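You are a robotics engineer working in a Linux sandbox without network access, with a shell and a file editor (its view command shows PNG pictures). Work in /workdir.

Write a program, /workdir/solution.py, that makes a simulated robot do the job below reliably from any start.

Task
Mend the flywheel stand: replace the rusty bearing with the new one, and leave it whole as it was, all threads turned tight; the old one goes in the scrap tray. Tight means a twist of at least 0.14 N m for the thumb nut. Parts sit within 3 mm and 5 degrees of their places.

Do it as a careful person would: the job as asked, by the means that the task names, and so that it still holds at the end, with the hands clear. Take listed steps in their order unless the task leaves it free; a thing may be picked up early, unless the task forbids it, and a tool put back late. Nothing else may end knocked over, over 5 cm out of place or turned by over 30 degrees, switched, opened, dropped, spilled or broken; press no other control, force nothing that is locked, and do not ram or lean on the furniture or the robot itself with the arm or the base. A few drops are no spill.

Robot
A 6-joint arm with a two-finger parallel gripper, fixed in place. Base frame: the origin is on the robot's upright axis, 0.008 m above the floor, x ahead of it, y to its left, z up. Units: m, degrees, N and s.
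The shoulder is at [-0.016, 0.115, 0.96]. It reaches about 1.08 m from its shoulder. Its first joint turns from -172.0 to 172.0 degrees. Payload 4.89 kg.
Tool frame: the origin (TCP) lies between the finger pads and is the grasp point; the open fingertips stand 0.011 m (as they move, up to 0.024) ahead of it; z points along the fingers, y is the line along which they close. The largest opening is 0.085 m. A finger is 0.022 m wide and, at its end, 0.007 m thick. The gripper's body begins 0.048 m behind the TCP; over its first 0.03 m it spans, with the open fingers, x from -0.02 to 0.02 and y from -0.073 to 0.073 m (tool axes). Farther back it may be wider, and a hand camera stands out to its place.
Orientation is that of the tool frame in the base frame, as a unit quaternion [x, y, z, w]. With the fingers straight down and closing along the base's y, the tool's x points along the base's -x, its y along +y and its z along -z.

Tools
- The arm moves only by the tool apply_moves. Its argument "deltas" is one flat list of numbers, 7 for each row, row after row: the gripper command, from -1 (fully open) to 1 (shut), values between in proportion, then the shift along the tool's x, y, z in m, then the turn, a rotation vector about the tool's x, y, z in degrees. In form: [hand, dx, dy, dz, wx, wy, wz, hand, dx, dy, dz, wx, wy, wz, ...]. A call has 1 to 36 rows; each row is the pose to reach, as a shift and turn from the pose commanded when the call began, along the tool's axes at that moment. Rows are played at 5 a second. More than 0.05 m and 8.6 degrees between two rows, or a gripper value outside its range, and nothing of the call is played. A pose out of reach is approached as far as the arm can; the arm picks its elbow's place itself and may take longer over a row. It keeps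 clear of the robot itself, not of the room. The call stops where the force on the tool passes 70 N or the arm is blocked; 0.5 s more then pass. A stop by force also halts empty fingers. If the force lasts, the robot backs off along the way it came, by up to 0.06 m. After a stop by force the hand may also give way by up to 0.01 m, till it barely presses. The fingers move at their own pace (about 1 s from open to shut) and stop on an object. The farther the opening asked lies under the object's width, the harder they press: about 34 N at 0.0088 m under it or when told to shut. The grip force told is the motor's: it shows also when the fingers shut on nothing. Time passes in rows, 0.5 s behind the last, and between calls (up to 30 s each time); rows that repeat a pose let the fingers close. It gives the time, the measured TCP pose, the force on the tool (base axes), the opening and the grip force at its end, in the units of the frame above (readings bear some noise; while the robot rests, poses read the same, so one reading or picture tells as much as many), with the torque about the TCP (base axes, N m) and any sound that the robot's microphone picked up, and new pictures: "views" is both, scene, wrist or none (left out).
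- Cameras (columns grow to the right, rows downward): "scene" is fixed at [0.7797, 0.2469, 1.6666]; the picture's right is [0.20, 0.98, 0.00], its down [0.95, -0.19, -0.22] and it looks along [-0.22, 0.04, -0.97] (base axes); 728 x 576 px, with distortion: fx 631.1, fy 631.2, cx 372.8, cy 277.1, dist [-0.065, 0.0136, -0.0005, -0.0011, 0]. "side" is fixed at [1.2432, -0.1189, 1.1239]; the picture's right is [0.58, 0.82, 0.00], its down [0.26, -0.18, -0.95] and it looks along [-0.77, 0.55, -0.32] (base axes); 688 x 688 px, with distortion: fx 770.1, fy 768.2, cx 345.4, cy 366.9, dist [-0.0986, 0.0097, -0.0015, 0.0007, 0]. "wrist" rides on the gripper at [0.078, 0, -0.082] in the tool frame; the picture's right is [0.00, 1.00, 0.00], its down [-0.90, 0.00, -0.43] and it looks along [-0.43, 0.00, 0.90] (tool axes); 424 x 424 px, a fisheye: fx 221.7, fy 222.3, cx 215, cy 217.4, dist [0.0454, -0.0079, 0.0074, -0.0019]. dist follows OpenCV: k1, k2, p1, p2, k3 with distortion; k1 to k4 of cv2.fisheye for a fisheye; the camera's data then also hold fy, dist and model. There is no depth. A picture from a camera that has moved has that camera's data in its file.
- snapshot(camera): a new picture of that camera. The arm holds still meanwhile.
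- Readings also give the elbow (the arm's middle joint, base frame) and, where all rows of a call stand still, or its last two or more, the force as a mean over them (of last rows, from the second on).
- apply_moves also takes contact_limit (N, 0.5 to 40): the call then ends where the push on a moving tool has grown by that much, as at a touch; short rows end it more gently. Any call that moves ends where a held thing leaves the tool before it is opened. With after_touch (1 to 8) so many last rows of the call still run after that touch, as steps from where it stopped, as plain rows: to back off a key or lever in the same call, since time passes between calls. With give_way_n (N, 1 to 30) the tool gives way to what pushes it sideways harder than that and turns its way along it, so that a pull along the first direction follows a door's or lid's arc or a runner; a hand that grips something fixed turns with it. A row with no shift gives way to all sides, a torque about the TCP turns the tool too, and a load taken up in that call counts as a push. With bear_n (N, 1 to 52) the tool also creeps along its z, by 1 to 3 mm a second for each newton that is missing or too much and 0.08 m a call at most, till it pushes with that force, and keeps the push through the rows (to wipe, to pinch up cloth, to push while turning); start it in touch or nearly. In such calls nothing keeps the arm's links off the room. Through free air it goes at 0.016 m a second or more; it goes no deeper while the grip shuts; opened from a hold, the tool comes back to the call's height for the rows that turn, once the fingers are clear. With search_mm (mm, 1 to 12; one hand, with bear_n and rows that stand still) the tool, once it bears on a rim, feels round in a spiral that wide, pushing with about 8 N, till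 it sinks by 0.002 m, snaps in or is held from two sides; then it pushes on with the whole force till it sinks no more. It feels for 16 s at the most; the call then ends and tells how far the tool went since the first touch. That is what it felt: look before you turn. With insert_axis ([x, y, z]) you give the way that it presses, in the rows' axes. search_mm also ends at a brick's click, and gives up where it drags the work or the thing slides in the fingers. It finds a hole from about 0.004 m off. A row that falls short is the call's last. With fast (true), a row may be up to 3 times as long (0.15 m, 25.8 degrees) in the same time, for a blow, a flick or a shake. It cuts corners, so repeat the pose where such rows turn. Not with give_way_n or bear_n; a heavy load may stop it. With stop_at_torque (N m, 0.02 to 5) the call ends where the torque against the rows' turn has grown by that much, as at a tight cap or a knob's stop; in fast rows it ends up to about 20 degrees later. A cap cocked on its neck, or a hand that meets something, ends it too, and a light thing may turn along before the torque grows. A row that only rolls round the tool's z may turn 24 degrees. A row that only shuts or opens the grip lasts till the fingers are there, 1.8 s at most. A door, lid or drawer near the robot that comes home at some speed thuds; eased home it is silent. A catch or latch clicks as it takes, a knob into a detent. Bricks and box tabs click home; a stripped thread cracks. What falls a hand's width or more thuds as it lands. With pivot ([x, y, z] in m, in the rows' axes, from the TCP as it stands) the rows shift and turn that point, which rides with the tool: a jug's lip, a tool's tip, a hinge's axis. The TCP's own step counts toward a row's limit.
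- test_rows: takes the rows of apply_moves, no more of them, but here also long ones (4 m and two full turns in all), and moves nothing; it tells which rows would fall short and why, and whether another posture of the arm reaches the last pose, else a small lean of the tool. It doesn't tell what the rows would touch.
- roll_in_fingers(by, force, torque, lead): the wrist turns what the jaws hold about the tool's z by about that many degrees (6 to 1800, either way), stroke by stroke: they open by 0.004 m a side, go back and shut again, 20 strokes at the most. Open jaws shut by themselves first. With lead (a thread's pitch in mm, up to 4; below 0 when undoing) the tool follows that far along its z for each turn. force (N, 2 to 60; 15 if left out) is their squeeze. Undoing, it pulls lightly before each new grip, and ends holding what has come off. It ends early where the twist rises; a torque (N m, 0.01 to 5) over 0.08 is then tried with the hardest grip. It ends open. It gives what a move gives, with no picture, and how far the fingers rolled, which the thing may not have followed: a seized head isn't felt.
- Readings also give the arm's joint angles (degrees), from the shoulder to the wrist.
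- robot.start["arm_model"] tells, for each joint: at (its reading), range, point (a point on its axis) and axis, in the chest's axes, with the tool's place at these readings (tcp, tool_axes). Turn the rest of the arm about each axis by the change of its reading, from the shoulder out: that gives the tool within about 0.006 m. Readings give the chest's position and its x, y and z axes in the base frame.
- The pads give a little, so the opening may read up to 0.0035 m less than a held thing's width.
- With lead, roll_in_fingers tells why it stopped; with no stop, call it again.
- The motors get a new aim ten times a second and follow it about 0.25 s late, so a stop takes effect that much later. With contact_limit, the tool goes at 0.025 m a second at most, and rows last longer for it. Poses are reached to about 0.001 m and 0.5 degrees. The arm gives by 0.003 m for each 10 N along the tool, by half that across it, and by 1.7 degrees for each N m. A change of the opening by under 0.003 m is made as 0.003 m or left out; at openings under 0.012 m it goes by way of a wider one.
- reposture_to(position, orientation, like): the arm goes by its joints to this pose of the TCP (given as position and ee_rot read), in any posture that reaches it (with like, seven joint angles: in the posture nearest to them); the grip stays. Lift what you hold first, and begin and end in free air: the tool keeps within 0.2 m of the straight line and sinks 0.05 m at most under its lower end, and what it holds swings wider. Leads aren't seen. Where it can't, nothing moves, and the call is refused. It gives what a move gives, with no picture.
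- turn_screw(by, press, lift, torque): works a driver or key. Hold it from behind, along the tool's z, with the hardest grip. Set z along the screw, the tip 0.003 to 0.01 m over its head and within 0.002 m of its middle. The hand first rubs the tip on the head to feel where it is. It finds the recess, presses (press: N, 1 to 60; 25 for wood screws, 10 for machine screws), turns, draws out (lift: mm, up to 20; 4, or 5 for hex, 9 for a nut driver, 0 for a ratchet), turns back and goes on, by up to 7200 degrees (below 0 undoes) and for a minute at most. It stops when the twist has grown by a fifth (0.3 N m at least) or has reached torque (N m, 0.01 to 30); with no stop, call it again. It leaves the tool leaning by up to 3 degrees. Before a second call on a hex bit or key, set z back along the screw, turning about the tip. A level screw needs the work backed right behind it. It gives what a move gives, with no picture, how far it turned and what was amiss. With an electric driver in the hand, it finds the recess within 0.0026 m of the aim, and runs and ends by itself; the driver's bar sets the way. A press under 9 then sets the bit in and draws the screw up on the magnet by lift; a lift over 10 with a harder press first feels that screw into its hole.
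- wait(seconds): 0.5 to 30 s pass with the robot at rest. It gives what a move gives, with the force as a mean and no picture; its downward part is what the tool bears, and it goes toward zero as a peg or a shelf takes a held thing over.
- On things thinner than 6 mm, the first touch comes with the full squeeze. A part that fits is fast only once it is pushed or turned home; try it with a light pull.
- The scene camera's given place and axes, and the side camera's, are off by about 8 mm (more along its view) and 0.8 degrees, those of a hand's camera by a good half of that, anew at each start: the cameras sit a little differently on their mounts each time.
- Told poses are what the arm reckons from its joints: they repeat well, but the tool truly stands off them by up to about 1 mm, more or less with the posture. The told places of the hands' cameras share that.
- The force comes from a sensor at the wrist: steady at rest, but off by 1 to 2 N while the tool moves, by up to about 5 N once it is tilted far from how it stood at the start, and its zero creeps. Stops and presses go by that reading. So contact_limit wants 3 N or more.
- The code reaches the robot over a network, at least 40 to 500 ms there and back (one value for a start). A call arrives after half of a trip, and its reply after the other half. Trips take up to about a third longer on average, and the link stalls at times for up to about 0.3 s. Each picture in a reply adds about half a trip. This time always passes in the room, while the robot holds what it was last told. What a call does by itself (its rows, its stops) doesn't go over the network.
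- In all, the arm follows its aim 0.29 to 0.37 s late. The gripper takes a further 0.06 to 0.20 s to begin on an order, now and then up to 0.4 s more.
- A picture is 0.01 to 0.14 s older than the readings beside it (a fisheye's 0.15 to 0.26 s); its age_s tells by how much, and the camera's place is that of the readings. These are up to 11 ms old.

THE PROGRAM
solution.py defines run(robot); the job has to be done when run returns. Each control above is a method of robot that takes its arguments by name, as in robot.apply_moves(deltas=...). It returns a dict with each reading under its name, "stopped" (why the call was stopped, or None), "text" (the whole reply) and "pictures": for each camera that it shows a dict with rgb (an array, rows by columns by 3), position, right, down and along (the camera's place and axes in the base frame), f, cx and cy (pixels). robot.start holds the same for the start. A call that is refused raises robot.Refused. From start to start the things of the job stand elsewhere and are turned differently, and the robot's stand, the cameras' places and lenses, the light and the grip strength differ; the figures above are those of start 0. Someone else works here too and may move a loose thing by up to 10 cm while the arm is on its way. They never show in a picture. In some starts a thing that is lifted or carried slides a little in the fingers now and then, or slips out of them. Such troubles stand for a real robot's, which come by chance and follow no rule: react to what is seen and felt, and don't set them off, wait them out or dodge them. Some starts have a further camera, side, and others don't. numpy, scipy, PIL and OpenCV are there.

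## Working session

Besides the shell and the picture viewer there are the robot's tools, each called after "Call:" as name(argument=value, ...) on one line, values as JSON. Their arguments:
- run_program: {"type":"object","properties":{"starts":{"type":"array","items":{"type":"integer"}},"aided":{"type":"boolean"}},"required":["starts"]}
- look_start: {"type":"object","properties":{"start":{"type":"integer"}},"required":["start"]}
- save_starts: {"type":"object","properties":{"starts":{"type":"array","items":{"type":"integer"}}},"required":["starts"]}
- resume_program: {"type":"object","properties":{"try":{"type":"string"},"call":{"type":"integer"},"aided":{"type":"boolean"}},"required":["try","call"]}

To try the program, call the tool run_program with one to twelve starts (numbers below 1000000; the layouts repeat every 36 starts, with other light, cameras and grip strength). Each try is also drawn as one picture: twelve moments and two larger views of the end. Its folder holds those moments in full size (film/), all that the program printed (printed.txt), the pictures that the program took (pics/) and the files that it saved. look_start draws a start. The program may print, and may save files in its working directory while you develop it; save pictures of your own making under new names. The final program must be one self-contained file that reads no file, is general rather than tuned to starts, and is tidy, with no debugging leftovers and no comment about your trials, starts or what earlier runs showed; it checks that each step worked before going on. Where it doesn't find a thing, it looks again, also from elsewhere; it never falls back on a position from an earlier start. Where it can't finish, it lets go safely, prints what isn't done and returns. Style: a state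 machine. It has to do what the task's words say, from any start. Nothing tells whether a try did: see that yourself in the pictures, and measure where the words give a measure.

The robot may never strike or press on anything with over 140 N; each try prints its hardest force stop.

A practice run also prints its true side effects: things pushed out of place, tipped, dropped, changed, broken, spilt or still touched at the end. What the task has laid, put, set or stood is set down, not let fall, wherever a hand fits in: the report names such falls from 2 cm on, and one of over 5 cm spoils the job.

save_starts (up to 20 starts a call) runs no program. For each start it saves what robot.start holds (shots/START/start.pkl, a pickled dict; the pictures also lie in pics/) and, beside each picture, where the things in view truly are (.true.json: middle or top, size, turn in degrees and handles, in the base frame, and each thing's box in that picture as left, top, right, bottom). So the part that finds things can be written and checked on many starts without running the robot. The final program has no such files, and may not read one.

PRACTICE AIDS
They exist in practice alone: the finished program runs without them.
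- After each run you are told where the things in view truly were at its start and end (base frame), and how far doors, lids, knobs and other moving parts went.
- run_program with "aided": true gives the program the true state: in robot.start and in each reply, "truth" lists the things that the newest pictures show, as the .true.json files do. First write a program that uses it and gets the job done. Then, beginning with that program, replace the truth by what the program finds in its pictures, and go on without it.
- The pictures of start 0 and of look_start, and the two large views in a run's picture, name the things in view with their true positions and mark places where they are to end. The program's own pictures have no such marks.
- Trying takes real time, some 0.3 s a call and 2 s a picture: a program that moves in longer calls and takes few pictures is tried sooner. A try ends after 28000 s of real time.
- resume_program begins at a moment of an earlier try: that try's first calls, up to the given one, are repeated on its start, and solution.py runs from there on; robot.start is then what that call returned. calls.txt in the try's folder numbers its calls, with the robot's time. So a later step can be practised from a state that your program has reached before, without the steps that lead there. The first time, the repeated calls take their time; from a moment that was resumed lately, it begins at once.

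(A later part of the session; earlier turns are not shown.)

View /workdir/v/a.jpg

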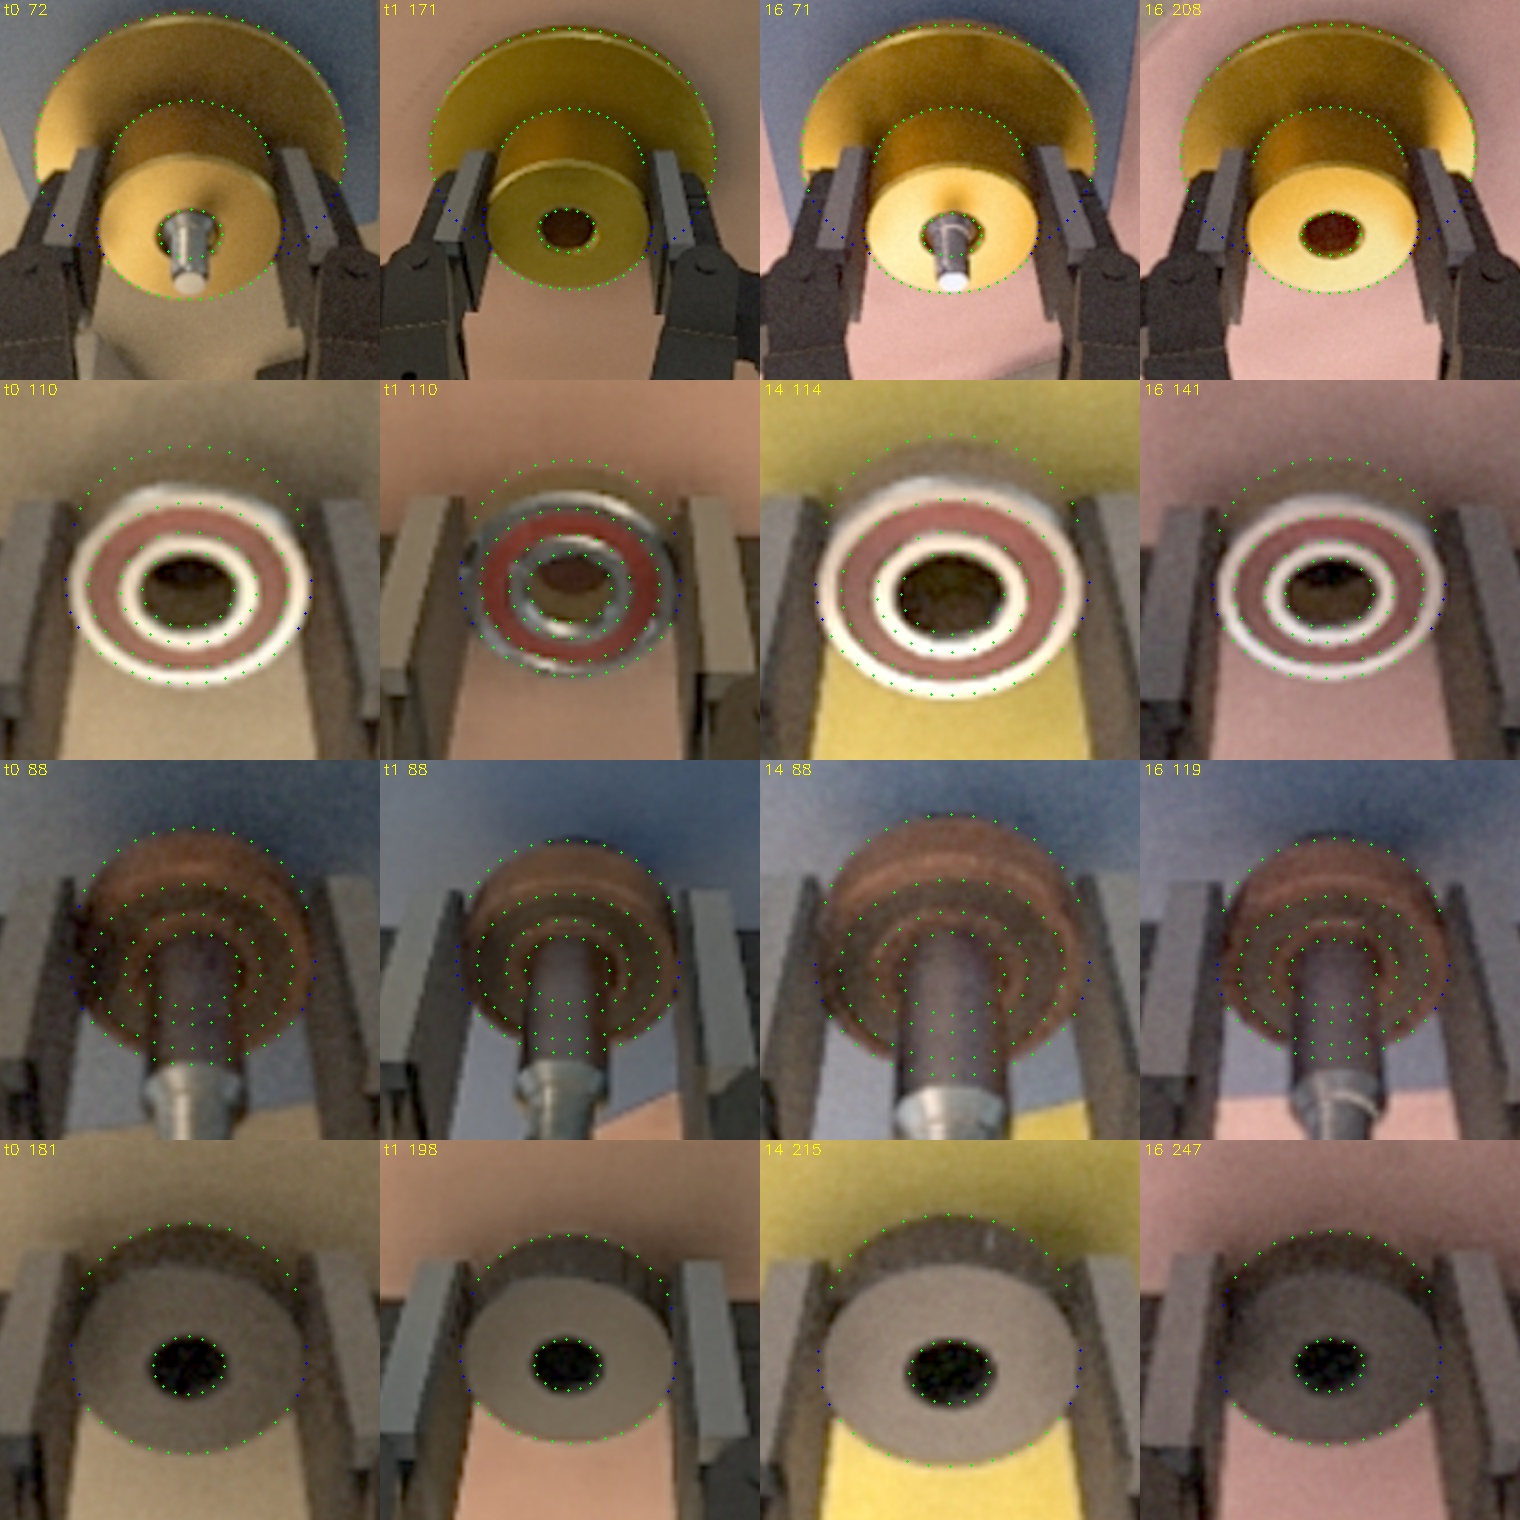

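```bash
cd /workdir && cat src/1_head.py src/3_arm.py
```

```text
"""Mend the flywheel stand: swap its rusty bearing for the new one.

A state machine (class Job) takes off the thumb nut and the flywheel, parks both on the desk, pulls
the rusty bearing and lays it in the scrap tray, presses the new one home, puts the flywheel back
and tightens the nut. Things are found by their outlines, heights are felt, and every state checks
its own result. Lengths are in metres, angles in degrees, forces in newtons.
"""
from collections import Counter, namedtuple

import cv2
import numpy as np
from scipy.optimize import least_squares
from scipy.spatial.transform import Rotation

# ---------------------------------------------------------------------------------------------
# Shapes, at nominal size. Their common scale and all their places are measured in each run.
# ---------------------------------------------------------------------------------------------

# An upright cylinder (half = radius) or box (half = half sides). With low == high: a mere rim.
Solid = namedtuple("Solid", "half low high")

# width: where it is gripped; tips: height of the fingertips over its foot when gripped;
# seat: height of its foot over the desk when in place; rest: the same when just set on the spindle.
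Part = namedtuple("Part", "name solids width height tips seat rest")

PLATE = Solid((0.0598, 0.0498), 0.005, 0.0166)
PLATE_TOP = 0.018
DISC_TOP = 0.042
SPINDLE_TOP = 0.082
SHAFT_WIDTH = 0.012
THREAD_PITCH_MM = 1.25
TRAY = Solid((0.041, 0.041), 0.003, 0.018)
TRAY_FLOOR = 0.004

RACES = (Solid(0.016, 0.0005, 0.0098), Solid(0.013, 0.01, 0.01), Solid(0.0088, 0.01, 0.01),
         Solid(0.006, 0.01, 0.01))
OLD = Part("rusty bearing", RACES, 0.032, 0.010, 0.002, 0.032, 0.066)
NEW = Part("new bearing", RACES, 0.032, 0.010, 0.002, 0.032, 0.066)
WHEEL = Part("flywheel", (Solid(0.0417, 0.004, 0.0075), Solid(0.021, 0.009, 0.034),
                          Solid(0.007, 0.034, 0.034)), 0.042, 0.034, 0.012, 0.034, 0.034)
NUT = Part("thumb nut", (Solid(0.015, 0.006, 0.0155), Solid(0.0045, 0.016, 0.016)),
           0.030, 0.016, 0.004, 0.069, 0.076)


class Setback(Exception):
    """A step did not work out; the state machine decides what to try next."""


class Dropped(Setback):
    """The part that was in the fingers has left them."""


def pose_of(position, yaw=0.0, pitch=0.0, roll=0.0, scale=1.0):
    """A pose is the array [x, y, z of the foot, yaw, pitch, roll, scale, stretch along its x]."""
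    return np.array([*position, yaw, pitch, roll, scale, 0.0])


def leeway(x=0.0, y=0.0, z=0.0, yaw=0.0, pitch=0.0, roll=0.0, scale=0.0, stretch=0.0):
    """How far each entry of a guessed pose may be off; x and y go by the guess's own heading."""
    return np.array([x, y, z, yaw, pitch, roll, scale, stretch])


def turn_of(angles):
    return Rotation.from_euler("ZYX", angles, degrees=True)


def place(pose, points):
    size = pose[6] * np.array([1 + pose[7], 1 - pose[7], 1])
    return pose[:3] + turn_of(pose[3:6]).apply(points * size)


def heading(angle):
    return np.stack([np.cos(np.radians(angle)), np.sin(np.radians(angle))], -1)


def angle_of(vector):
    return np.degrees(np.arctan2(vector[1], vector[0]))


def wrapped(angle, period=360):
    return (angle + period / 2) % period - period / 2


def apart(a, b):
    """Distance seen from above."""
    return np.linalg.norm(np.asarray(a)[..., :2] - np.asarray(b)[..., :2], axis=-1)


def raised(solids, height):
    return tuple(Solid(s.half, s.low + height, s.high + height) for s in solids)


def outline(solid):
    """Points round a solid, seen from above, and their outward normals."""
    if np.isscalar(solid.half):
        normals = heading(np.linspace(0, 360, int(np.clip(solid.half * 2400, 16, 64)), False))
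        return normals * solid.half, normals
    normals = np.repeat([[1.0, 0], [0, 1], [-1, 0], [0, -1]], 16, 0)
    along = np.tile(np.linspace(-0.82, 0.82, 16), 4)[:, None]
    return (normals + along * normals[:, ::-1]) * solid.half, normals


def at_height(points, z):
    return np.concatenate([points, np.full((*points.shape[:-1], 1), z)], -1)


def grid_round(centre, half, cell):
    steps = np.arange(-half, half + cell / 2, cell)
    return np.stack(np.meshgrid(centre[0] + steps, centre[1] + steps), -1)


# ---------------------------------------------------------------------------------------------
# Moving. The hand's frame is the tool's, turned over: z points back up the fingers, and the
# angles (0, 0, 0) mean fingers straight down, closing along the base's y.
# ---------------------------------------------------------------------------------------------

UP = np.array([0.0, 0.0, 1.0])
TURN_OVER = Rotation.from_euler("y", 180, degrees=True)
SHOULDER = np.array([0.06, 0.0, 0.96])  # on the axis of the first joint
ARM_LENGTH, WRIST_AHEAD, WRIST_ASIDE, TOOL_LENGTH = 0.8165, 0.0997, 0.134, 0.2422
WIDE_OPEN = 0.085
CAMERA_OUT = 0.078


def tip_reach(opening):
    """How far the fingertips stand ahead of the TCP."""
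    return np.interp(opening, [0, 0.018, 0.03, 0.042, 0.05, 0.06, 0.07, 0.085],
                     [0.0238, 0.0242, 0.0235, 0.0223, 0.0211, 0.0188, 0.0162, 0.011])


def reach(z, lean=0.0):
    """How far from the shoulder's axis the TCP gets at height z, the fingers leaning outward."""
    cos, sin = heading(lean)
    rise = z + TOOL_LENGTH * cos - WRIST_AHEAD * sin - SHOULDER[2]
    ahead = np.sqrt(ARM_LENGTH ** 2 - rise ** 2) + WRIST_AHEAD * cos + TOOL_LENGTH * sin
    return np.hypot(ahead, WRIST_ASIDE) - 0.003


def within_reach(point, lean=0.0):
    share = min(1.0, reach(point[2], lean) / apart(point, SHOULDER))
    return np.r_[SHOULDER[:2] + (point[:2] - SHOULDER[:2]) * share, point[2]]


def arm_yaw(point):
    """The hand's yaw over a point with the last joint at zero; the camera then faces the robot."""
    aside = np.degrees(np.arcsin(min(1.0, WRIST_ASIDE / apart(point, SHOULDER))))
    return angle_of(point[:2] - SHOULDER[:2]) - aside


class Arm:
    """Moves in base coordinates, and keeps the latest readings."""

    def __init__(self, robot):
        self.robot = robot
        self.opening = WIDE_OPEN
        self.held_width = None
        self.mount = np.zeros(6)
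        self.read(robot.start)

    def read(self, reply):
        self.position = np.array(reply["position"], float)
        self.turn = Rotation.from_quat(reply["ee_rot"]) * TURN_OVER
        self.angles = self.turn.as_euler("ZYX", degrees=True)
        wound = reply["joint angles"][0] - reply["joint angles"][-1]
        self.angles[0] = wound + wrapped(self.angles[0] - wound)
        self.force = np.array(reply.get("mean force", reply["force"]), float)
        self.twist = reply["torque"][2]
        self.width = reply["gripper_width"]
        if self.held_width is not None and self.width < self.held_width - 0.005:
            self.held_width = None
            raise Dropped("a part slipped out of the fingers")
        return reply

    def play(self, poses, **options):
        """Play one row for each (position, angles)."""
        back = (self.turn * TURN_OVER).inv()
        grip = np.clip(1 - 2 * self.opening / WIDE_OPEN, -1, 1)
        rows = [[grip, *back.apply(position - self.position),
                 *(back * turn_of(angles) * TURN_OVER).as_rotvec(degrees=True)]
                for position, angles in poses]
        deltas = [round(float(value), 6) for value in np.ravel(rows)]
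        return self.read(self.robot.apply_moves(deltas=deltas, **options))

    def glide(self, position, angles=None, step=0.035, spin=7.5, **options):
        """Go straight to a pose. Returns why the move was stopped, if it was."""
        angles = self.angles if angles is None else np.asarray(angles, float)
        for _ in range(8):
            shift, swing = position - self.position, angles - self.angles
            count = int(max(np.linalg.norm(shift) / step, np.abs(swing).sum() / spin)) + 1
            now = min(count, 20 if np.abs(swing).sum() > 150 else 36)
            stopped = self.play([(self.position + shift * k / count, self.angles + swing * k / count)
                                 for k in range(1, now + 1)], **options)["stopped"]
            if stopped or now == count:
                return stopped
        return "the arm does not get there"

    def move(self, position, angles=None, **options):
        """Go through free air."""
        stopped = self.glide(position, angles, **options)
        if stopped:
            raise Setback(f"a move was stopped ({stopped})")

    def descend(self, position, angles):
        """Come down to a pose in stages, each of which takes out the last one's friction error."""
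        for height in (0.011, 0.004, 0):
            self.move(position + UP * height, angles, step=0.02)

    def touch(self, position, angles=None, force=4.0, step=0.002):
        """Creep towards a pose; tells whether something was met."""
        return self.glide(position, angles, step, contact_limit=force) is not None

    def rise(self, z, step=0.012):
        if self.position[2] < z - 0.002:
            self.move(within_reach(np.r_[self.position[:2], z], self.lean()), step=step)

    def lean(self):
        """How far the fingers point away from the robot."""
        outward = heading(angle_of(self.position - SHOULDER))
        return np.degrees(np.arcsin(self.turn.apply([0, 0, -1])[:2] @ outward))

    def pause(self, rows=2, **options):
        return self.play([(self.position, self.angles)] * rows, **options)

    def open(self, opening):
        self.held_width = None
        rows = 3 + int(abs(opening - self.width) / 0.015)
        self.opening = opening
        self.pause(rows)

    def grasp(self, width):
        """Shut with the full force on something that should be this wide."""
        self.opening = max(width - 0.012, 0)
        self.pause(6)
        if abs(self.width - width) > 0.003:
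            felt = self.width
            self.open(width + 0.012)
            raise Setback(f"the fingers met {felt * 1000:.0f} mm instead of {width * 1000:.0f} mm")
        self.held_width = self.width

    def roll(self, turns, force, torque):
        """Run a nut along its thread (below zero: off). Returns why that stopped, if it did."""
        self.held_width = None
        reply = self.read(self.robot.roll_in_fingers(
            by=360 * turns, lead=float(np.sign(turns)) * THREAD_PITCH_MM, force=force, torque=torque))
        self.opening = self.width
        return reply["stopped"]

    def look(self):
        """A picture from the resting hand, with the gripper masked out."""
        view = View(self.pause(views="wrist")["pictures"]["wrist"], self.mount)
        tip, inner = -tip_reach(self.width), self.width / 2
        blocks = [((-0.022, 0.022), (y, y + 0.025), (0.045, 0.07)) for y in np.arange(-3, 3) * 0.025]
        for side in (-1, 1):
            blocks.append(((-0.012, 0.012), (side * inner, side * (inner + 0.009)), (tip, tip + 0.04)))
            blocks.append(((-0.02, 0.02), (side * inner, side * (inner + 0.035)), (tip + 0.036, 0.05)))
        for block in blocks:
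            corners = np.stack(np.meshgrid(*(np.linspace(*span, 4) for span in block)), -1)
            view.hide(self.position + self.turn.apply(corners.reshape(-1, 3)))
        return view
```

```bash
cd /workdir && cat src/2_vision.py
```

```text
# ---------------------------------------------------------------------------------------------
# Seeing
# ---------------------------------------------------------------------------------------------

LIGHT, RED, BLUE = range(3)
CHANNELS = np.array([[0.33, 0.33, 0.33], [0.8, -0.8, 0], [-0.55, 0, 0.55]], np.float32)
MOUNT_PLAY = np.array([0.006, 0.006, 0.008, 0.6, 0.6, 0.6])


class View:
    """A picture with its camera. `mount` is the camera's shift and turn from its told place."""

    def __init__(self, picture, mount=np.zeros(6)):
        self.picture = picture
        self.rgb = np.asarray(picture["rgb"], np.float32)
        self.open = np.zeros(self.rgb.shape[:2], np.uint8)
        self.open[3:-3, 3:-3] = 1
        self.fisheye = picture.get("model") == "fisheye"
        if self.fisheye:
            rows, columns = np.indices(self.open.shape)
            off_centre = np.hypot(columns - picture["cx"], rows - picture["cy"])
            self.open[off_centre > 1.03 * picture["f"]] = 0
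        self.remount(mount)

    def remount(self, mount):
        axes = np.array([self.picture[key] for key in ("right", "down", "along")], float)
        self.origin = np.asarray(self.picture["position"], float) + mount[:3] @ axes
        self.axes = Rotation.from_rotvec(mount[3:], degrees=True).as_matrix() @ axes

    def project(self, points):
        x, y, z = np.moveaxis((np.asarray(points) - self.origin) @ self.axes.T, -1, 0)
        lens = self.picture
        k = lens.get("dist", np.zeros(5))
        if self.fisheye:
            r = np.hypot(x, y) + 1e-12
            t = np.arctan2(r, z)
            gain = t * np.polyval([k[3], k[2], k[1], k[0], 1], t * t) / r
            u, v = x * gain, y * gain
        else:
            a, b = np.clip(np.array([x, y]) / np.maximum(z, 1e-6), -1.2, 1.2)
            r = a * a + b * b
            gain = np.polyval([k[4], k[1], k[0], 1], r)
            u = a * gain + 2 * k[2] * a * b + k[3] * (r + 2 * a * a)
            v = b * gain + 2 * k[3] * a * b + k[2] * (r + 2 * b * b)
        return np.stack([lens["f"] * u + lens["cx"], lens.get("fy", lens["f"]) * v + lens["cy"]], -1)

    def aim(self, z):
        """Where the middle of the picture meets the height z."""
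        return self.origin + self.axes[2] * (z - self.origin[2]) / min(self.axes[2, 2], -0.3)

    def sample(self, pixels):
        return cv2.remap(self.rgb, pixels.astype(np.float32), None, cv2.INTER_LINEAR,
                         borderMode=cv2.BORDER_REPLICATE)

    def shows(self, pixels):
        return cv2.remap(self.open, pixels.astype(np.float32), None, cv2.INTER_NEAREST) > 0

    def hide(self, points):
        """Disregard what lies behind the convex body through these points."""
        cv2.fillConvexPoly(self.open, cv2.convexHull(np.rint(self.project(points)).astype(np.int32)), 0)

    def tints(self, points):
        """Logarithmic LIGHT, RED and BLUE at a sheet of points, and which of them are in sight."""
        pixels = self.project(points)
        return np.log(self.sample(pixels) + 12) @ CHANNELS.T, self.shows(pixels)

    def ring_tints(self, pose, radius, height, count=72):
        ring = at_height(heading(np.arange(count) * 360 / count) * radius, height)
        tints, seen = self.tints(place(pose, ring)[None])
        return tints[0], seen[0]


def slopes(image, blur):
    image = cv2.GaussianBlur(image, (0, 0), blur)
    return cv2.Sobel(image, -1, 1, 0) / 8, cv2.Sobel(image, -1, 0, 1) / 8


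def peaks(score, least, count):
    """Indices of the highest local maxima of a score map."""
    tops = np.argwhere((score >= cv2.dilate(score, np.ones((15, 15), np.uint8))) & (score > least))
    return [tuple(top) for top in tops[np.argsort(-score[tuple(tops.T)])][:count]]


def box_guesses(view, solid, channel, near, half, scale):
    """Poses at which a box, standing at the height of `near`, stands out in a colour channel."""
    cell = 0.002
    grid = grid_round(near, half, cell)
    tints, seen = view.tints(at_height(grid, near[2] + solid.high * scale))
    dx, dy = slopes(np.ascontiguousarray(tints[..., channel]), 1.5)
    strength = np.sqrt(dx * dx + dy * dy + 0.02 ** 2)
    points, normals = (values[::2] for values in outline(solid))
    pad = int(np.hypot(*solid.half) * scale / cell) + 2
    yaws = np.arange(0, 180, 6)
    scores = np.zeros((len(yaws), *seen.shape), np.float32)
    for score, yaw in zip(scores, yaws):
        spin = turn_of([yaw, 0, 0]).as_matrix()[:2, :2].astype(np.float32)
        for side, (nx, ny) in zip(np.split(points @ spin.T, 4), normals[::8] @ spin.T):
            falling = np.clip(-(dx * float(nx) + dy * float(ny)) / strength, 0, 1) ** 3
            falling = np.pad(np.where(seen, falling, 0.25), pad)
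            for column, row in np.rint(side * scale / cell).astype(int) + pad:
                score += falling[row:row + len(seen), column:column + len(seen)] / len(points)
    return [pose_of([*grid[top], near[2]], yaws[scores[:, top[0], top[1]].argmax()], scale=scale)
            for top in peaks(scores.max(0), 0.45, 3)]


def round_guesses(view, solids, near, half, scale):
    """Poses at which the rims of a round part, standing at the height of `near`, meet edges."""
    cell = 0.001
    grid = grid_round(near, half, cell)
    score = 0
    for solid in solids:
        tints, seen = view.tints(at_height(grid, near[2] + solid.high * scale))
        dx, dy = slopes(tints, 0.8)
        weight = seen / ((dx * dx + dy * dy).sum(-1) + 0.02 ** 2)
        radius = solid.half * scale / cell
        x, y = np.moveaxis(grid_round((0, 0), int(radius) + 3, 1), -1, 0)
        ring = np.clip(1.5 - abs(np.hypot(x, y) - radius), 0, 1)
        ring = ring * np.exp(2j * np.arctan2(y, x)) / ring.sum() / len(solids)
        score = (score + cv2.filter2D((dx * dx - dy * dy).sum(-1) * weight, -1, ring.real)
                 + cv2.filter2D(2 * (dx * dy).sum(-1) * weight, -1, ring.imag))
    return [pose_of([*grid[top], near[2]], scale=scale) for top in peaks(score, 0.35, 5)]


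Edges = namedtuple("Edges", "points pixels normals weights share")
Fit = namedtuple("Fit", "pose quality mount")


def silhouette(view, solids, pose):
    """The points of a model that make edges in a view, and the directions of those edges."""
    eye = turn_of(pose[3:6]).inv().apply(view.origin - pose[:3]) / pose[6]
    found = []
    for solid in solids:
        points, normals = outline(solid)
        z = np.where(((eye[:2] - points) * normals).sum(1) > 0, solid.low, solid.high)
        free = np.ones(len(z), bool)
        for other in solids:
            if other.high > max(solid.high, other.low) and np.isscalar(other.half):
                for level in np.linspace(other.low, other.high, 5):
                    way = (level - z) / (eye[2] - z)
                    passing = points + way[:, None] * (eye[:2] - points)
                    free &= np.linalg.norm(passing, axis=1) > other.half + 0.0015
        found.append(np.c_[points, z, -normals[:, 1], normals[:, 0], 0 * z][free])
    return np.hsplit(np.vstack(found), 2)


def find_edges(view, solids, pose, reach):
    """For each silhouette point in sight, the clearest edge within `reach` pixels across it."""
    points, tangents = silhouette(view, solids, pose)
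    pixels = view.project(place(pose, points))
    along = view.project(place(pose, points + 1e-4 * tangents)) - pixels
    along /= np.linalg.norm(along, axis=1, keepdims=True)
    normals = along[:, ::-1] * [1, -1]
    steps = np.arange(-reach - 1.5, reach + 1.6, 0.25)
    line = pixels[:, None] + steps[:, None] * normals[:, None]
    profile = sum(view.sample(line + k * along[:, None]) for k in (-1, 0, 1)) / 3 @ CHANNELS.T
    slope = cv2.GaussianBlur(np.linalg.norm(profile[:, 8:] - profile[:, :-8], axis=-1), (7, 1), 1.5)
    before, here, after, steps = slope[:, :-2], slope[:, 1:-1], slope[:, 2:], steps[5:-5]
    crest = here * (here >= before) * (here >= after)
    best = np.arange(len(points)), (crest * np.exp(-0.5 * (steps / reach) ** 2)).argmax(1)
    between = (before - after)[best] / ((before - 2 * here + after)[best] - 1e-9)
    offsets = steps[best[1]] + 0.125 * np.clip(between, -1, 1)
    seen = view.shows(pixels[None])[0]
    weights = seen * np.clip(crest[best] / (3 + 0.12 * profile[..., LIGHT].mean(1)), 0, 1)
    return Edges(points, pixels + offsets[:, None] * normals, normals, weights, seen.mean())


def fit(views, solids, guess, play, reaches=(5, 3, 2), mount=None, edges=None):
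    """Lay a model on the edges of the views.

    `play` is the guess's leeway, `reaches` says how far to look for edges in each round. With
    `mount`, the camera's mount is fitted as well; `edges` replaces the first search.
    The quality is the share of the visible outline that lies on an edge, in the worst view.
    """
    play = np.r_[play, MOUNT_PLAY * (mount is not None)]
    start = np.r_[guess, np.zeros(6) if mount is None else mount]
    spread = np.diag(play)[:, play > 0]
    spread[:3] = turn_of([guess[3], 0, 0]).as_matrix() @ spread[:3]

    def misses(change):
        state = start + spread @ change
        if mount is not None:
            for view in views:
                view.remount(state[8:])
        return [((view.project(place(state, e.points)) - e.pixels) * e.normals).sum(1)
                for view, e in zip(views, edges)]

    def costs(change, soft):
        miss = np.concatenate(misses(change))
        softened = np.sign(miss) * soft * np.sqrt(np.log1p((miss / soft) ** 2))
        return np.r_[np.concatenate([e.weights for e in edges]) * softened, change]

    change = np.zeros(spread.shape[1])
    for count, reach in enumerate(reaches):
        if count or edges is None:
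            edges = [find_edges(view, solids, start + spread @ change, reach) for view in views]
        change = least_squares(costs, change, args=(reach / 4,), max_nfev=30).x
    quality = min(np.mean((abs(miss) < 0.9) * e.weights) / max(e.share, 0.25)
                  for miss, e in zip(misses(change), edges))
    state = start + spread @ change
    return Fit(state[:8], quality, state[8:])


def box_contrast(view, solid, pose, channel):
    """How much more of a colour there is just inside a box's outline than outside it."""
    points, normals = outline(solid)
    sheet = [place(pose, at_height(points + normals * step, solid.high)) for step in (-0.005, 0.016)]
    tints, seen = view.tints(np.array(sheet))
    rise = (tints[0] - tints[1])[seen.all(0), channel]
    return np.median(rise) if len(rise) > 10 else 0.0


def spot_box(view, solids, channel, guesses, play):
    """The best of the guessed poses of a coloured box (the first solid), refined; or None."""
    fits = [fit([view], solids, guess + leeway(yaw=spin), play, (9, 5, 3, 2))
            for guess in guesses for spin in (0, 90)]
    fits = [f for f in fits if f.quality > 0.55 and box_contrast(view, solids[0], f.pose, channel) > 0.12]
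    return max(fits, key=lambda f: f.quality).pose if fits else None


def looks_like(part, view, pose):
    """Whether the colours at a pose are those of the part."""
    def tint(radius, height=part.height):
        return np.median(view.ring_tints(pose, radius, height)[0], axis=0)

    if part is WHEEL:
        return tint(0.014)[BLUE] < -0.3
    seal, race = tint(0.011), (tint(0.0145) + tint(0.0074)) / 2
    if part is NEW:
        return seal[RED] - race[RED] > 0.08
    if part is OLD:
        return seal[RED] - race[RED] < 0.04 and race[RED] > 0.17
    return seal[RED] < 0.2 and seal[LIGHT] < tint(0.026, 0)[LIGHT]


def spot_part(view, part, guesses):
    """The best of the guessed poses of a round part, refined; or None."""
    fits = [fit([view], part.solids, guess, leeway(0.004, 0.004, 0.004, 0, 3, 3), (3, 2, 1.5))
            for guess in guesses]
    fits = [f for f in fits if f.quality > 0.5 and looks_like(part, view, f.pose)]
    return max(fits, key=lambda f: f.quality).pose if fits else None


def mark_angle(views, wheel):
    """Direction of the dark index mark on the flywheel's disc, or None if it does not show."""
    rise = 0
    for view in views:
        rings = np.array([view.ring_tints(wheel, radius, 0.008, 360)[0][:, BLUE]
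                          for radius in (0.029, 0.032, 0.035, 0.037)])
        ridge = rings - np.maximum(np.roll(rings, 8, 1), np.roll(rings, -8, 1))
        rise = np.maximum(rise, ridge.min(0))
    around = rise.argmax() + np.arange(-5, 6)
    return wheel[3] + np.average(around, weights=rise[around % 360]) if rise.max() > 0.12 else None


class DeskMap:
    """Where the desk is bare: seen, free of edges, and on this side of its front edge."""

    CELL = 0.002

    def __init__(self, views, stand, things):
        self.grid = grid_round(stand, 0.42, self.CELL)
        self.taken = np.zeros(self.grid.shape[:2], bool)
        count, total = 0, 0
        for view in views:
            tints, seen = view.tints(at_height(self.grid, stand[2]))
            seen = cv2.erode(seen.astype(np.uint8), np.ones((9, 9), np.uint8)) > 0
            slope = np.stack(slopes(tints, 1.5), -1) * seen[..., None, None]
            self.taken |= np.linalg.norm(slope, axis=(-1, -2)) > 0.028
            count, total = count + seen, total + slope
        self.taken |= count == 0
        self.inland = self.front_edge(total / np.maximum(count, 1)[..., None, None], things)

    def front_edge(self, slope, things):
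        """Each cell's distance behind the longest straight edge between the things and the robot."""
        marked = np.linalg.norm(slope, axis=(-1, -2)) > 0.011
        cells, slope = self.grid[marked], slope[marked]
        places = np.array([pose[:2] for _, pose in things])
        lines = []
        for normal in heading(angle_of(-places.mean(0)) + np.arange(-80, 80, 0.5)):
            across = np.linalg.norm(slope @ normal, axis=-1)
            along = np.linalg.norm(slope @ (normal[::-1] * [1, -1]), axis=-1)
            first = (places @ normal).max() + 0.01
            ahead = (cells @ normal > first) & (across > 2.5 * along)
            votes = np.bincount(((cells[ahead] @ normal - first) / self.CELL).astype(int),
                                np.clip(across[ahead] - 0.011, 0, 0.02), minlength=3)
            votes = np.convolve(votes, np.ones(3), "same")
            lines.append((votes.max(), first + votes.argmax() * self.CELL, normal))
        _, offset, normal = max(lines, key=lambda line: line[0])
        return offset - self.grid @ normal

    def clearance(self, things, spared=None):
        """Each cell's distance from whatever was seen there or from `things` (solid, pose)."""
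        taken = self.taken.copy()
        if spared is not None:
            taken &= apart(self.grid, spared[0]) > spared[1]
        for solid, pose in things:
            own = (self.grid - pose[:2]) @ turn_of([pose[3], 0, 0]).as_matrix()[:2, :2] / pose[6]
            taken |= (np.linalg.norm(own, axis=-1) < solid.half if np.isscalar(solid.half)
                      else (abs(own) / [1 + pose[7], 1 - pose[7]] < solid.half).all(-1))
        return cv2.distanceTransform((~taken).astype(np.uint8), cv2.DIST_L2, 5) * self.CELL

    def cell(self, point):
        index = np.rint((point[:2] - self.grid[0, 0]) / self.CELL).astype(int)
        return tuple(np.clip(index, 0, len(self.grid) - 1)[::-1])
```

```bash
cd /workdir && wc src/4_job.py && sed -n 1,330p src/4_job.py
```

```text
  520  2651 24920 src/4_job.py
# ---------------------------------------------------------------------------------------------
# The workbench: what is where, and how a part is found, picked up and put down
# ---------------------------------------------------------------------------------------------

ORDINARY_DESK = 0.76  # only a first guess for reading pictures; the real height is felt
TRAVEL_HEIGHT = 0.135
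SURVEY_HEIGHT = 0.2

# How a part sits in the hand: its foot in the hand's frame, the hand's pitch at which it stands
# upright, and how the camera last saw these four numbers.
Hold = namedtuple("Hold", "part offset pitch seen")


class Bench:
    """Keeps track of the things on the desk, and handles them."""

    def __init__(self, robot):
        self.robot = robot
        self.arm = Arm(robot)
        self.stand = None
        self.tray = None
        self.map = None
        self.stack = [OLD, WHEEL, NUT]
        self.loose = {}
        self.hold = None

    # What is where

    @property
    def scale(self):
        return self.stand[6]

    def level(self, height=0.0):
        """The z of a nominal height over the desk."""
        return self.stand[2] + height * self.scale

    def on_axis(self, height):
        return pose_of([*self.stand[:2], self.level(height)], scale=self.scale)

    def stand_model(self):
        outer = [part for part in self.stack if part in (WHEEL, NUT)]
        return [PLATE, *(solid for part in outer for solid in raised(part.solids[:-1], part.seat))]

    def things(self, but=None):
        things = [(PLATE, self.stand)] + [(TRAY, self.tray)] * (self.tray is not None)
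        return things + [(part.solids[0], pose) for part, pose in self.loose.items() if part is not but]

    def held_pose(self):
        yaw, pitch, roll = self.arm.angles
        foot = self.arm.position + self.arm.turn.apply(self.hold.offset)
        return pose_of(foot, yaw, pitch - self.hold.pitch, roll, self.scale)

    # Looking

    def travel(self, point, twist=0.0, pitch=0.0, height=TRAVEL_HEIGHT):
        """Bring the hand over a point, or as near as it gets; `twist` is its yaw against the arm."""
        self.arm.rise(self.level() + TRAVEL_HEIGHT)
        lean = -pitch * np.cos(np.radians(twist))
        target = within_reach(np.r_[point[:2], self.level() + height], lean)
        self.arm.move(target, [arm_yaw(target) + twist, pitch, 0])

    def look(self):
        view = self.arm.look()
        if self.hold:
            for solid in self.hold.part.solids:
                rim = outline(solid)[0] * 1.06
                view.hide(place(self.held_pose(), np.vstack([at_height(rim, solid.low - 0.005),
                                                             at_height(rim, solid.high)])))
        return view

    def look_round(self, near, swings, twist=0.0):
        """Pictures from high up, with the arm swung aside from a point by each of these angles."""
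        for swing in swings:
            way = heading(angle_of(near[:2] - SHOULDER[:2]) + swing)
            self.travel(SHOULDER[:2] + way * apart(near, SHOULDER), twist, height=SURVEY_HEIGHT)
            yield self.look()

    def fixed_views(self):
        for camera in self.robot.start["pictures"]:
            if camera != "wrist":
                yield View(self.robot.snapshot(camera=camera)["pictures"][camera])

    def search(self, name, spot, near):
        """Look from here, then from elsewhere, until spot(view, near, half) gives a pose."""
        pose = spot(self.look(), near, 0.15)
        if pose is not None:
            return pose
        for views in (self.look_round(near, (0, 13, -13)), self.fixed_views(),
                      self.look_round(self.stand, (-28, -14, 0, 14, 28), 165), self.fixed_views()):
            for view in views:
                pose = spot(view, view.aim(self.level()), 0.3 if view.fisheye else 0.55)
                if pose is not None:
                    return pose
        raise Setback(f"the {name} is nowhere to be seen")

    def locate_stand(self, twist=0.0, pitch=0.0):
        """End over the stand, with its place freshly measured."""
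        def spot(view, near, half):
            guesses = box_guesses(view, PLATE, BLUE, [*near[:2], self.level()], half, self.scale)
            return spot_box(view, self.stand_model(), BLUE, [self.stand, *guesses],
                            leeway(0.01, 0.01, yaw=10))

        for _ in range(4):
            self.travel(self.stand, twist, pitch)
            before, self.stand = self.stand, self.search("stand", spot, self.stand)
            self.stand[3] = before[3] + wrapped(self.stand[3] - before[3], 180)
            if apart(self.stand, self.arm.position) < 0.02 and apart(self.stand, before) < 0.01:
                return
        raise Setback("the hand cannot get over the stand")

    def spot_tray(self, view, near, half):
        guesses = box_guesses(view, TRAY, RED, [*near[:2], self.level()], half, self.scale)
        return spot_box(view, [TRAY], RED, guesses, leeway(0.01, 0.01, yaw=10, scale=0.04, stretch=0.08))

    def locate_tray(self):
        for _ in range(4):
            before = self.stand if self.tray is None else self.tray
            self.travel(before[:2] + 0.025 * heading(arm_yaw(before)))
            self.tray = self.search("scrap tray", self.spot_tray, before)
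            if apart(self.tray, before) < 0.02:
                return
        raise Setback("the scrap tray does not stay in one place")

    def spot(self, part, view, near, half):
        """A part on the desk within `half` of `near`, or anywhere on the stand."""
        guesses = round_guesses(view, part.solids, [*near[:2], self.level()], half, self.scale)
        for height in {PLATE_TOP, DISC_TOP, part.seat, part.rest}:
            guesses += round_guesses(view, part.solids, self.on_axis(height), 0.08, self.scale)[:2]
        return spot_part(view, part, guesses)

    def locate(self, part):
        """Measure a loose part's pose from two sides. Returns the hand's twist and pitch for it."""
        self.arm.open(WIDE_OPEN)
        for _ in range(4):
            pose = self.loose.get(part, self.stand)
            twist, pitch = self.best_grip(part, pose)
            views = []
            for aside in (0.05, 0.0):
                self.travel(pose[:2] + aside * heading(arm_yaw(pose) + 90), twist, pitch)
                views.append(self.look())
            guess = self.spot(part, views[1], pose, 0.04)
            if guess is not None and apart(guess, pose) < 0.012:
                found = fit(views, part.solids, guess, leeway(0.004, 0.004, 0.006, 0, 10, 10), (4, 2, 1.5))
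                if abs(found.pose[2] - self.level()) < 0.003 and np.hypot(*found.pose[4:6]) < 6:
                    flat = pose_of([*found.pose[:2], self.level()], scale=self.scale)
                    found = fit(views, part.solids, flat, leeway(0.004, 0.004, scale=0.02), (2, 1.5))
                if found.quality > 0.5:
                    self.loose[part] = found.pose
                    return twist, pitch
            self.loose[part] = self.search(part.name, lambda *where: self.spot(part, *where), pose)
        raise Setback(f"the {part.name} cannot be made out")

    # Handling

    def best_grip(self, part, pose):
        """The twist and pitch at which the hand gets at a part with the most room for the fingers."""
        for lean in range(0, 58, 3):
            if apart(pose, SHOULDER) < reach(pose[2] + 0.08, lean) - 0.015 * (lean > 0):
                break
        if lean:
            return -170.0, float(lean)
        room = self.map.clearance(self.things(but=part), (pose, part.solids[0].half + 0.016))

        def merit(twist):
            ahead, across = heading(arm_yaw(pose) + twist + np.array([0, 90]))
            fingers = [pose[:2] + across * side * (part.width / 2 + 0.012) + ahead * corner
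                       for side in (-1, 1) for corner in (-0.008, 0.008)]
            camera = apart(pose[:2] - ahead * CAMERA_OUT, self.stand)
            return (min(0.015, *(room[self.map.cell(finger)] for finger in fingers))
                    + 0.2 * min(camera, 0.05) - 2e-5 * abs(twist))

        return float(max(range(-150, 151, 10), key=merit)), 0.0

    def free_place(self, part, reserved=()):
        """A bare patch of desk within reach, near the stand, with room round the part."""
        room = np.minimum(self.map.clearance([*self.things(but=part), *reserved]), self.map.inland)
        room -= part.solids[0].half * self.scale
        room[apart(self.map.grid, SHOULDER) > reach(self.level() + TRAVEL_HEIGHT) - 0.003] = -1
        merit = np.minimum(room, 0.045) - 0.07 * apart(self.map.grid, self.stand)
        best = np.unravel_index(merit.argmax(), merit.shape)
        if room[best] < 0.002:
            raise Setback(f"there is no room for the {part.name}")
        return pose_of([*self.map.grid[best], self.level()], scale=self.scale)

    def feel(self, opening, height, doubt):
        """The z at which the fingertips, astride the spindle's axis, meet something near `height`."""
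        arm = self.arm
        angles = [arm.angles[0], 0, 0]
        contact = self.on_axis(height)[:3] + UP * tip_reach(opening)
        arm.open(opening)
        arm.descend(contact + UP * doubt, angles)
        if not arm.touch(contact - UP * doubt, angles):
            raise Setback("the fingertips felt nothing on the stand")
        z = arm.position[2] - tip_reach(arm.width)
        arm.move(arm.position + UP * 0.012)
        return z

    def straddle(self, part, pose, twist=0.0, pitch=0.0):
        """Lower the opened fingers round a part."""
        arm = self.arm
        angles = [arm_yaw(pose) + twist, pitch, 0]
        width = part.width * self.scale
        # A leaning hand grips with the lower corners of its pads.
        corner = 0.006 * np.clip(pitch / 15, -1, 1)
        tips = part.tips * self.scale + (0.011 - abs(corner)) * abs(np.sin(np.radians(pitch)))
        target = pose[:3] + UP * tips - turn_of(angles).apply([corner, 0, -tip_reach(width)])
        above = target + UP * ((part.height - part.tips) * self.scale + 0.005)
        arm.open(width + 0.013)
        arm.descend(above, angles)
        if arm.touch(target, angles, force=5, step=0.003) and arm.position[2] > target[2] + 0.003:
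            raise Setback(f"the fingers met something beside the {part.name}")

    def grasp(self, part, pose):
        arm = self.arm
        arm.grasp(part.width * self.scale)
        offset = arm.turn.inv().apply(pose[:3] - arm.position) * [1, 0, 1]
        self.hold = Hold(part, offset, arm.angles[1], None)
        self.loose.pop(part, None)
        if part in self.stack:
            self.stack.remove(part)

    def sight_held(self):
        """Look at the part in the hand, and allow for it if it has slid since the last look."""
        arm = self.arm
        part, offset, pitch, before = self.hold
        found = fit([arm.look()], part.solids, self.held_pose(), leeway(0.003, 0.0005, 0.002, pitch=5),
                    (6, 3, 2, 1.5))
        if found.quality < 0.5:
            raise Setback(f"the {part.name} sits askew in the fingers")
        seen = np.r_[arm.turn.inv().apply(found.pose[:3] - arm.position), arm.angles[1] - found.pose[4]]
        if before is None:
            self.hold = Hold(part, offset, pitch, seen)
        elif np.linalg.norm((seen - before)[:3]) > 0.0012 or abs(seen - before)[3] > 3:
            self.hold = Hold(part, offset + (seen - before)[:3] * [1, 0, 1], pitch + (seen - before)[3], seen)

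    def hand_for(self, foot, twist):
        """The hand's position and angles at which the held part stands upright with its foot here."""
        angles = [arm_yaw(foot) + twist, self.hold.pitch, 0]
        return foot[:3] - turn_of(angles).apply(self.hold.offset), angles

    def release(self):
        part, pose = self.hold.part, self.held_pose()
        self.hold = None
        self.arm.open(self.arm.width + 0.005)
        self.arm.rise(self.level() + TRAVEL_HEIGHT)
        return pose_of(pose[:3], scale=self.scale)

    def set_down(self, foot, twist):
        """Stand the held part on what lies at `foot`, feeling for it, and let go."""
        arm, part = self.arm, self.hold.part
        position, angles = self.hand_for(foot, twist)
        self.travel(position, twist, self.hold.pitch)
        arm.move(position + UP * 0.035, angles, step=0.02)
        landed = arm.touch(position - UP * 0.008, angles, step=0.003)
        if not landed or arm.position[2] > position[2] + 0.006:
            raise Setback(f"the {part.name} did not come down where it should")
        self.loose[part] = self.release()

    def thread_on(self):
        """Lower the held part over the spindle until it rests, and let go."""
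        arm, part = self.arm, self.hold.part
        twist = 0.0 if abs(self.hold.pitch) < 3 else -170.0
        self.locate_stand(twist, self.hold.pitch)
        self.sight_held()
        arm.descend(*self.hand_for(self.on_axis(SPINDLE_TOP + 0.003), twist))
        position, angles = self.hand_for(self.on_axis(part.rest), twist)
        for _ in range(3):
            arm.touch(position - UP * 0.006, angles, force=4 if part is NUT else 12)
            if arm.position[2] < position[2] + 0.002:
                self.release()
                self.stack.append(part)
                return
            arm.move(arm.position + UP * 0.004)
        raise Setback(f"the {part.name} does not go on the spindle")


# ---------------------------------------------------------------------------------------------
# The job
# ---------------------------------------------------------------------------------------------

FINAL_TWIST = 0.26  # N m; tight means 0.14 or more
State = namedtuple("State", "action part then otherwise")


class Job(Bench):
    """The state machine. An action that returns has checked its result; else it raises Setback."""

    def __init__(self, robot):
        super().__init__(robot)
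        self.mark = None
        self.parking = {}

    def sight_stand(self, view, near, half):
        """The whole stand in one picture, its height and size being still unknown."""
        guesses = box_guesses(view, PLATE, BLUE, near, half, 0.97)
        return spot_box(view, self.stand_model(), BLUE, guesses, leeway(0.01, 0.01, 0.015, 10, scale=0.04))

    def sweep(self):
        """Pictures from the hand along an arc, at the height where it is."""
        height = self.arm.position[2]
        for azimuth in angle_of(self.arm.position - SHOULDER) + np.array([0, -25, -50, -75, 25, 50]):
            point = np.r_[SHOULDER[:2] + 0.72 * heading(azimuth), height]
            self.arm.move(point, [arm_yaw(point), 0, 0])
            yield self.arm.look()

    def find_stand(self):
        for views in (self.fixed_views(), self.sweep(), self.fixed_views()):
            for view in views:
                pose = self.sight_stand(view, view.aim(ORDINARY_DESK), 0.55)
                if pose is not None:
                    self.stand = pose
                    return
        raise Setback("the stand is nowhere to be seen")

    def measure_stand(self):
        """Fit the stand and the wrist camera's mount to six pictures, and feel the heights."""
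        arm, views, edges = self.arm, [], []

        def add(view):
            pose = self.sight_stand(view, self.stand[:3], 0.18)
            if pose is None:
                raise Setback("the stand is not where it was seen")
            self.stand = pose if not views else np.r_[pose[:3], self.stand[3] + wrapped(
                pose[3] - self.stand[3], 180), pose[4:]]
            views.append(view)
            edges.append(find_edges(view, self.stand_model(), self.stand, 2))

        arm.open(WIDE_OPEN)
        for view in self.look_round(self.stand.copy(), (8, -8, 0)):
            add(view)
```

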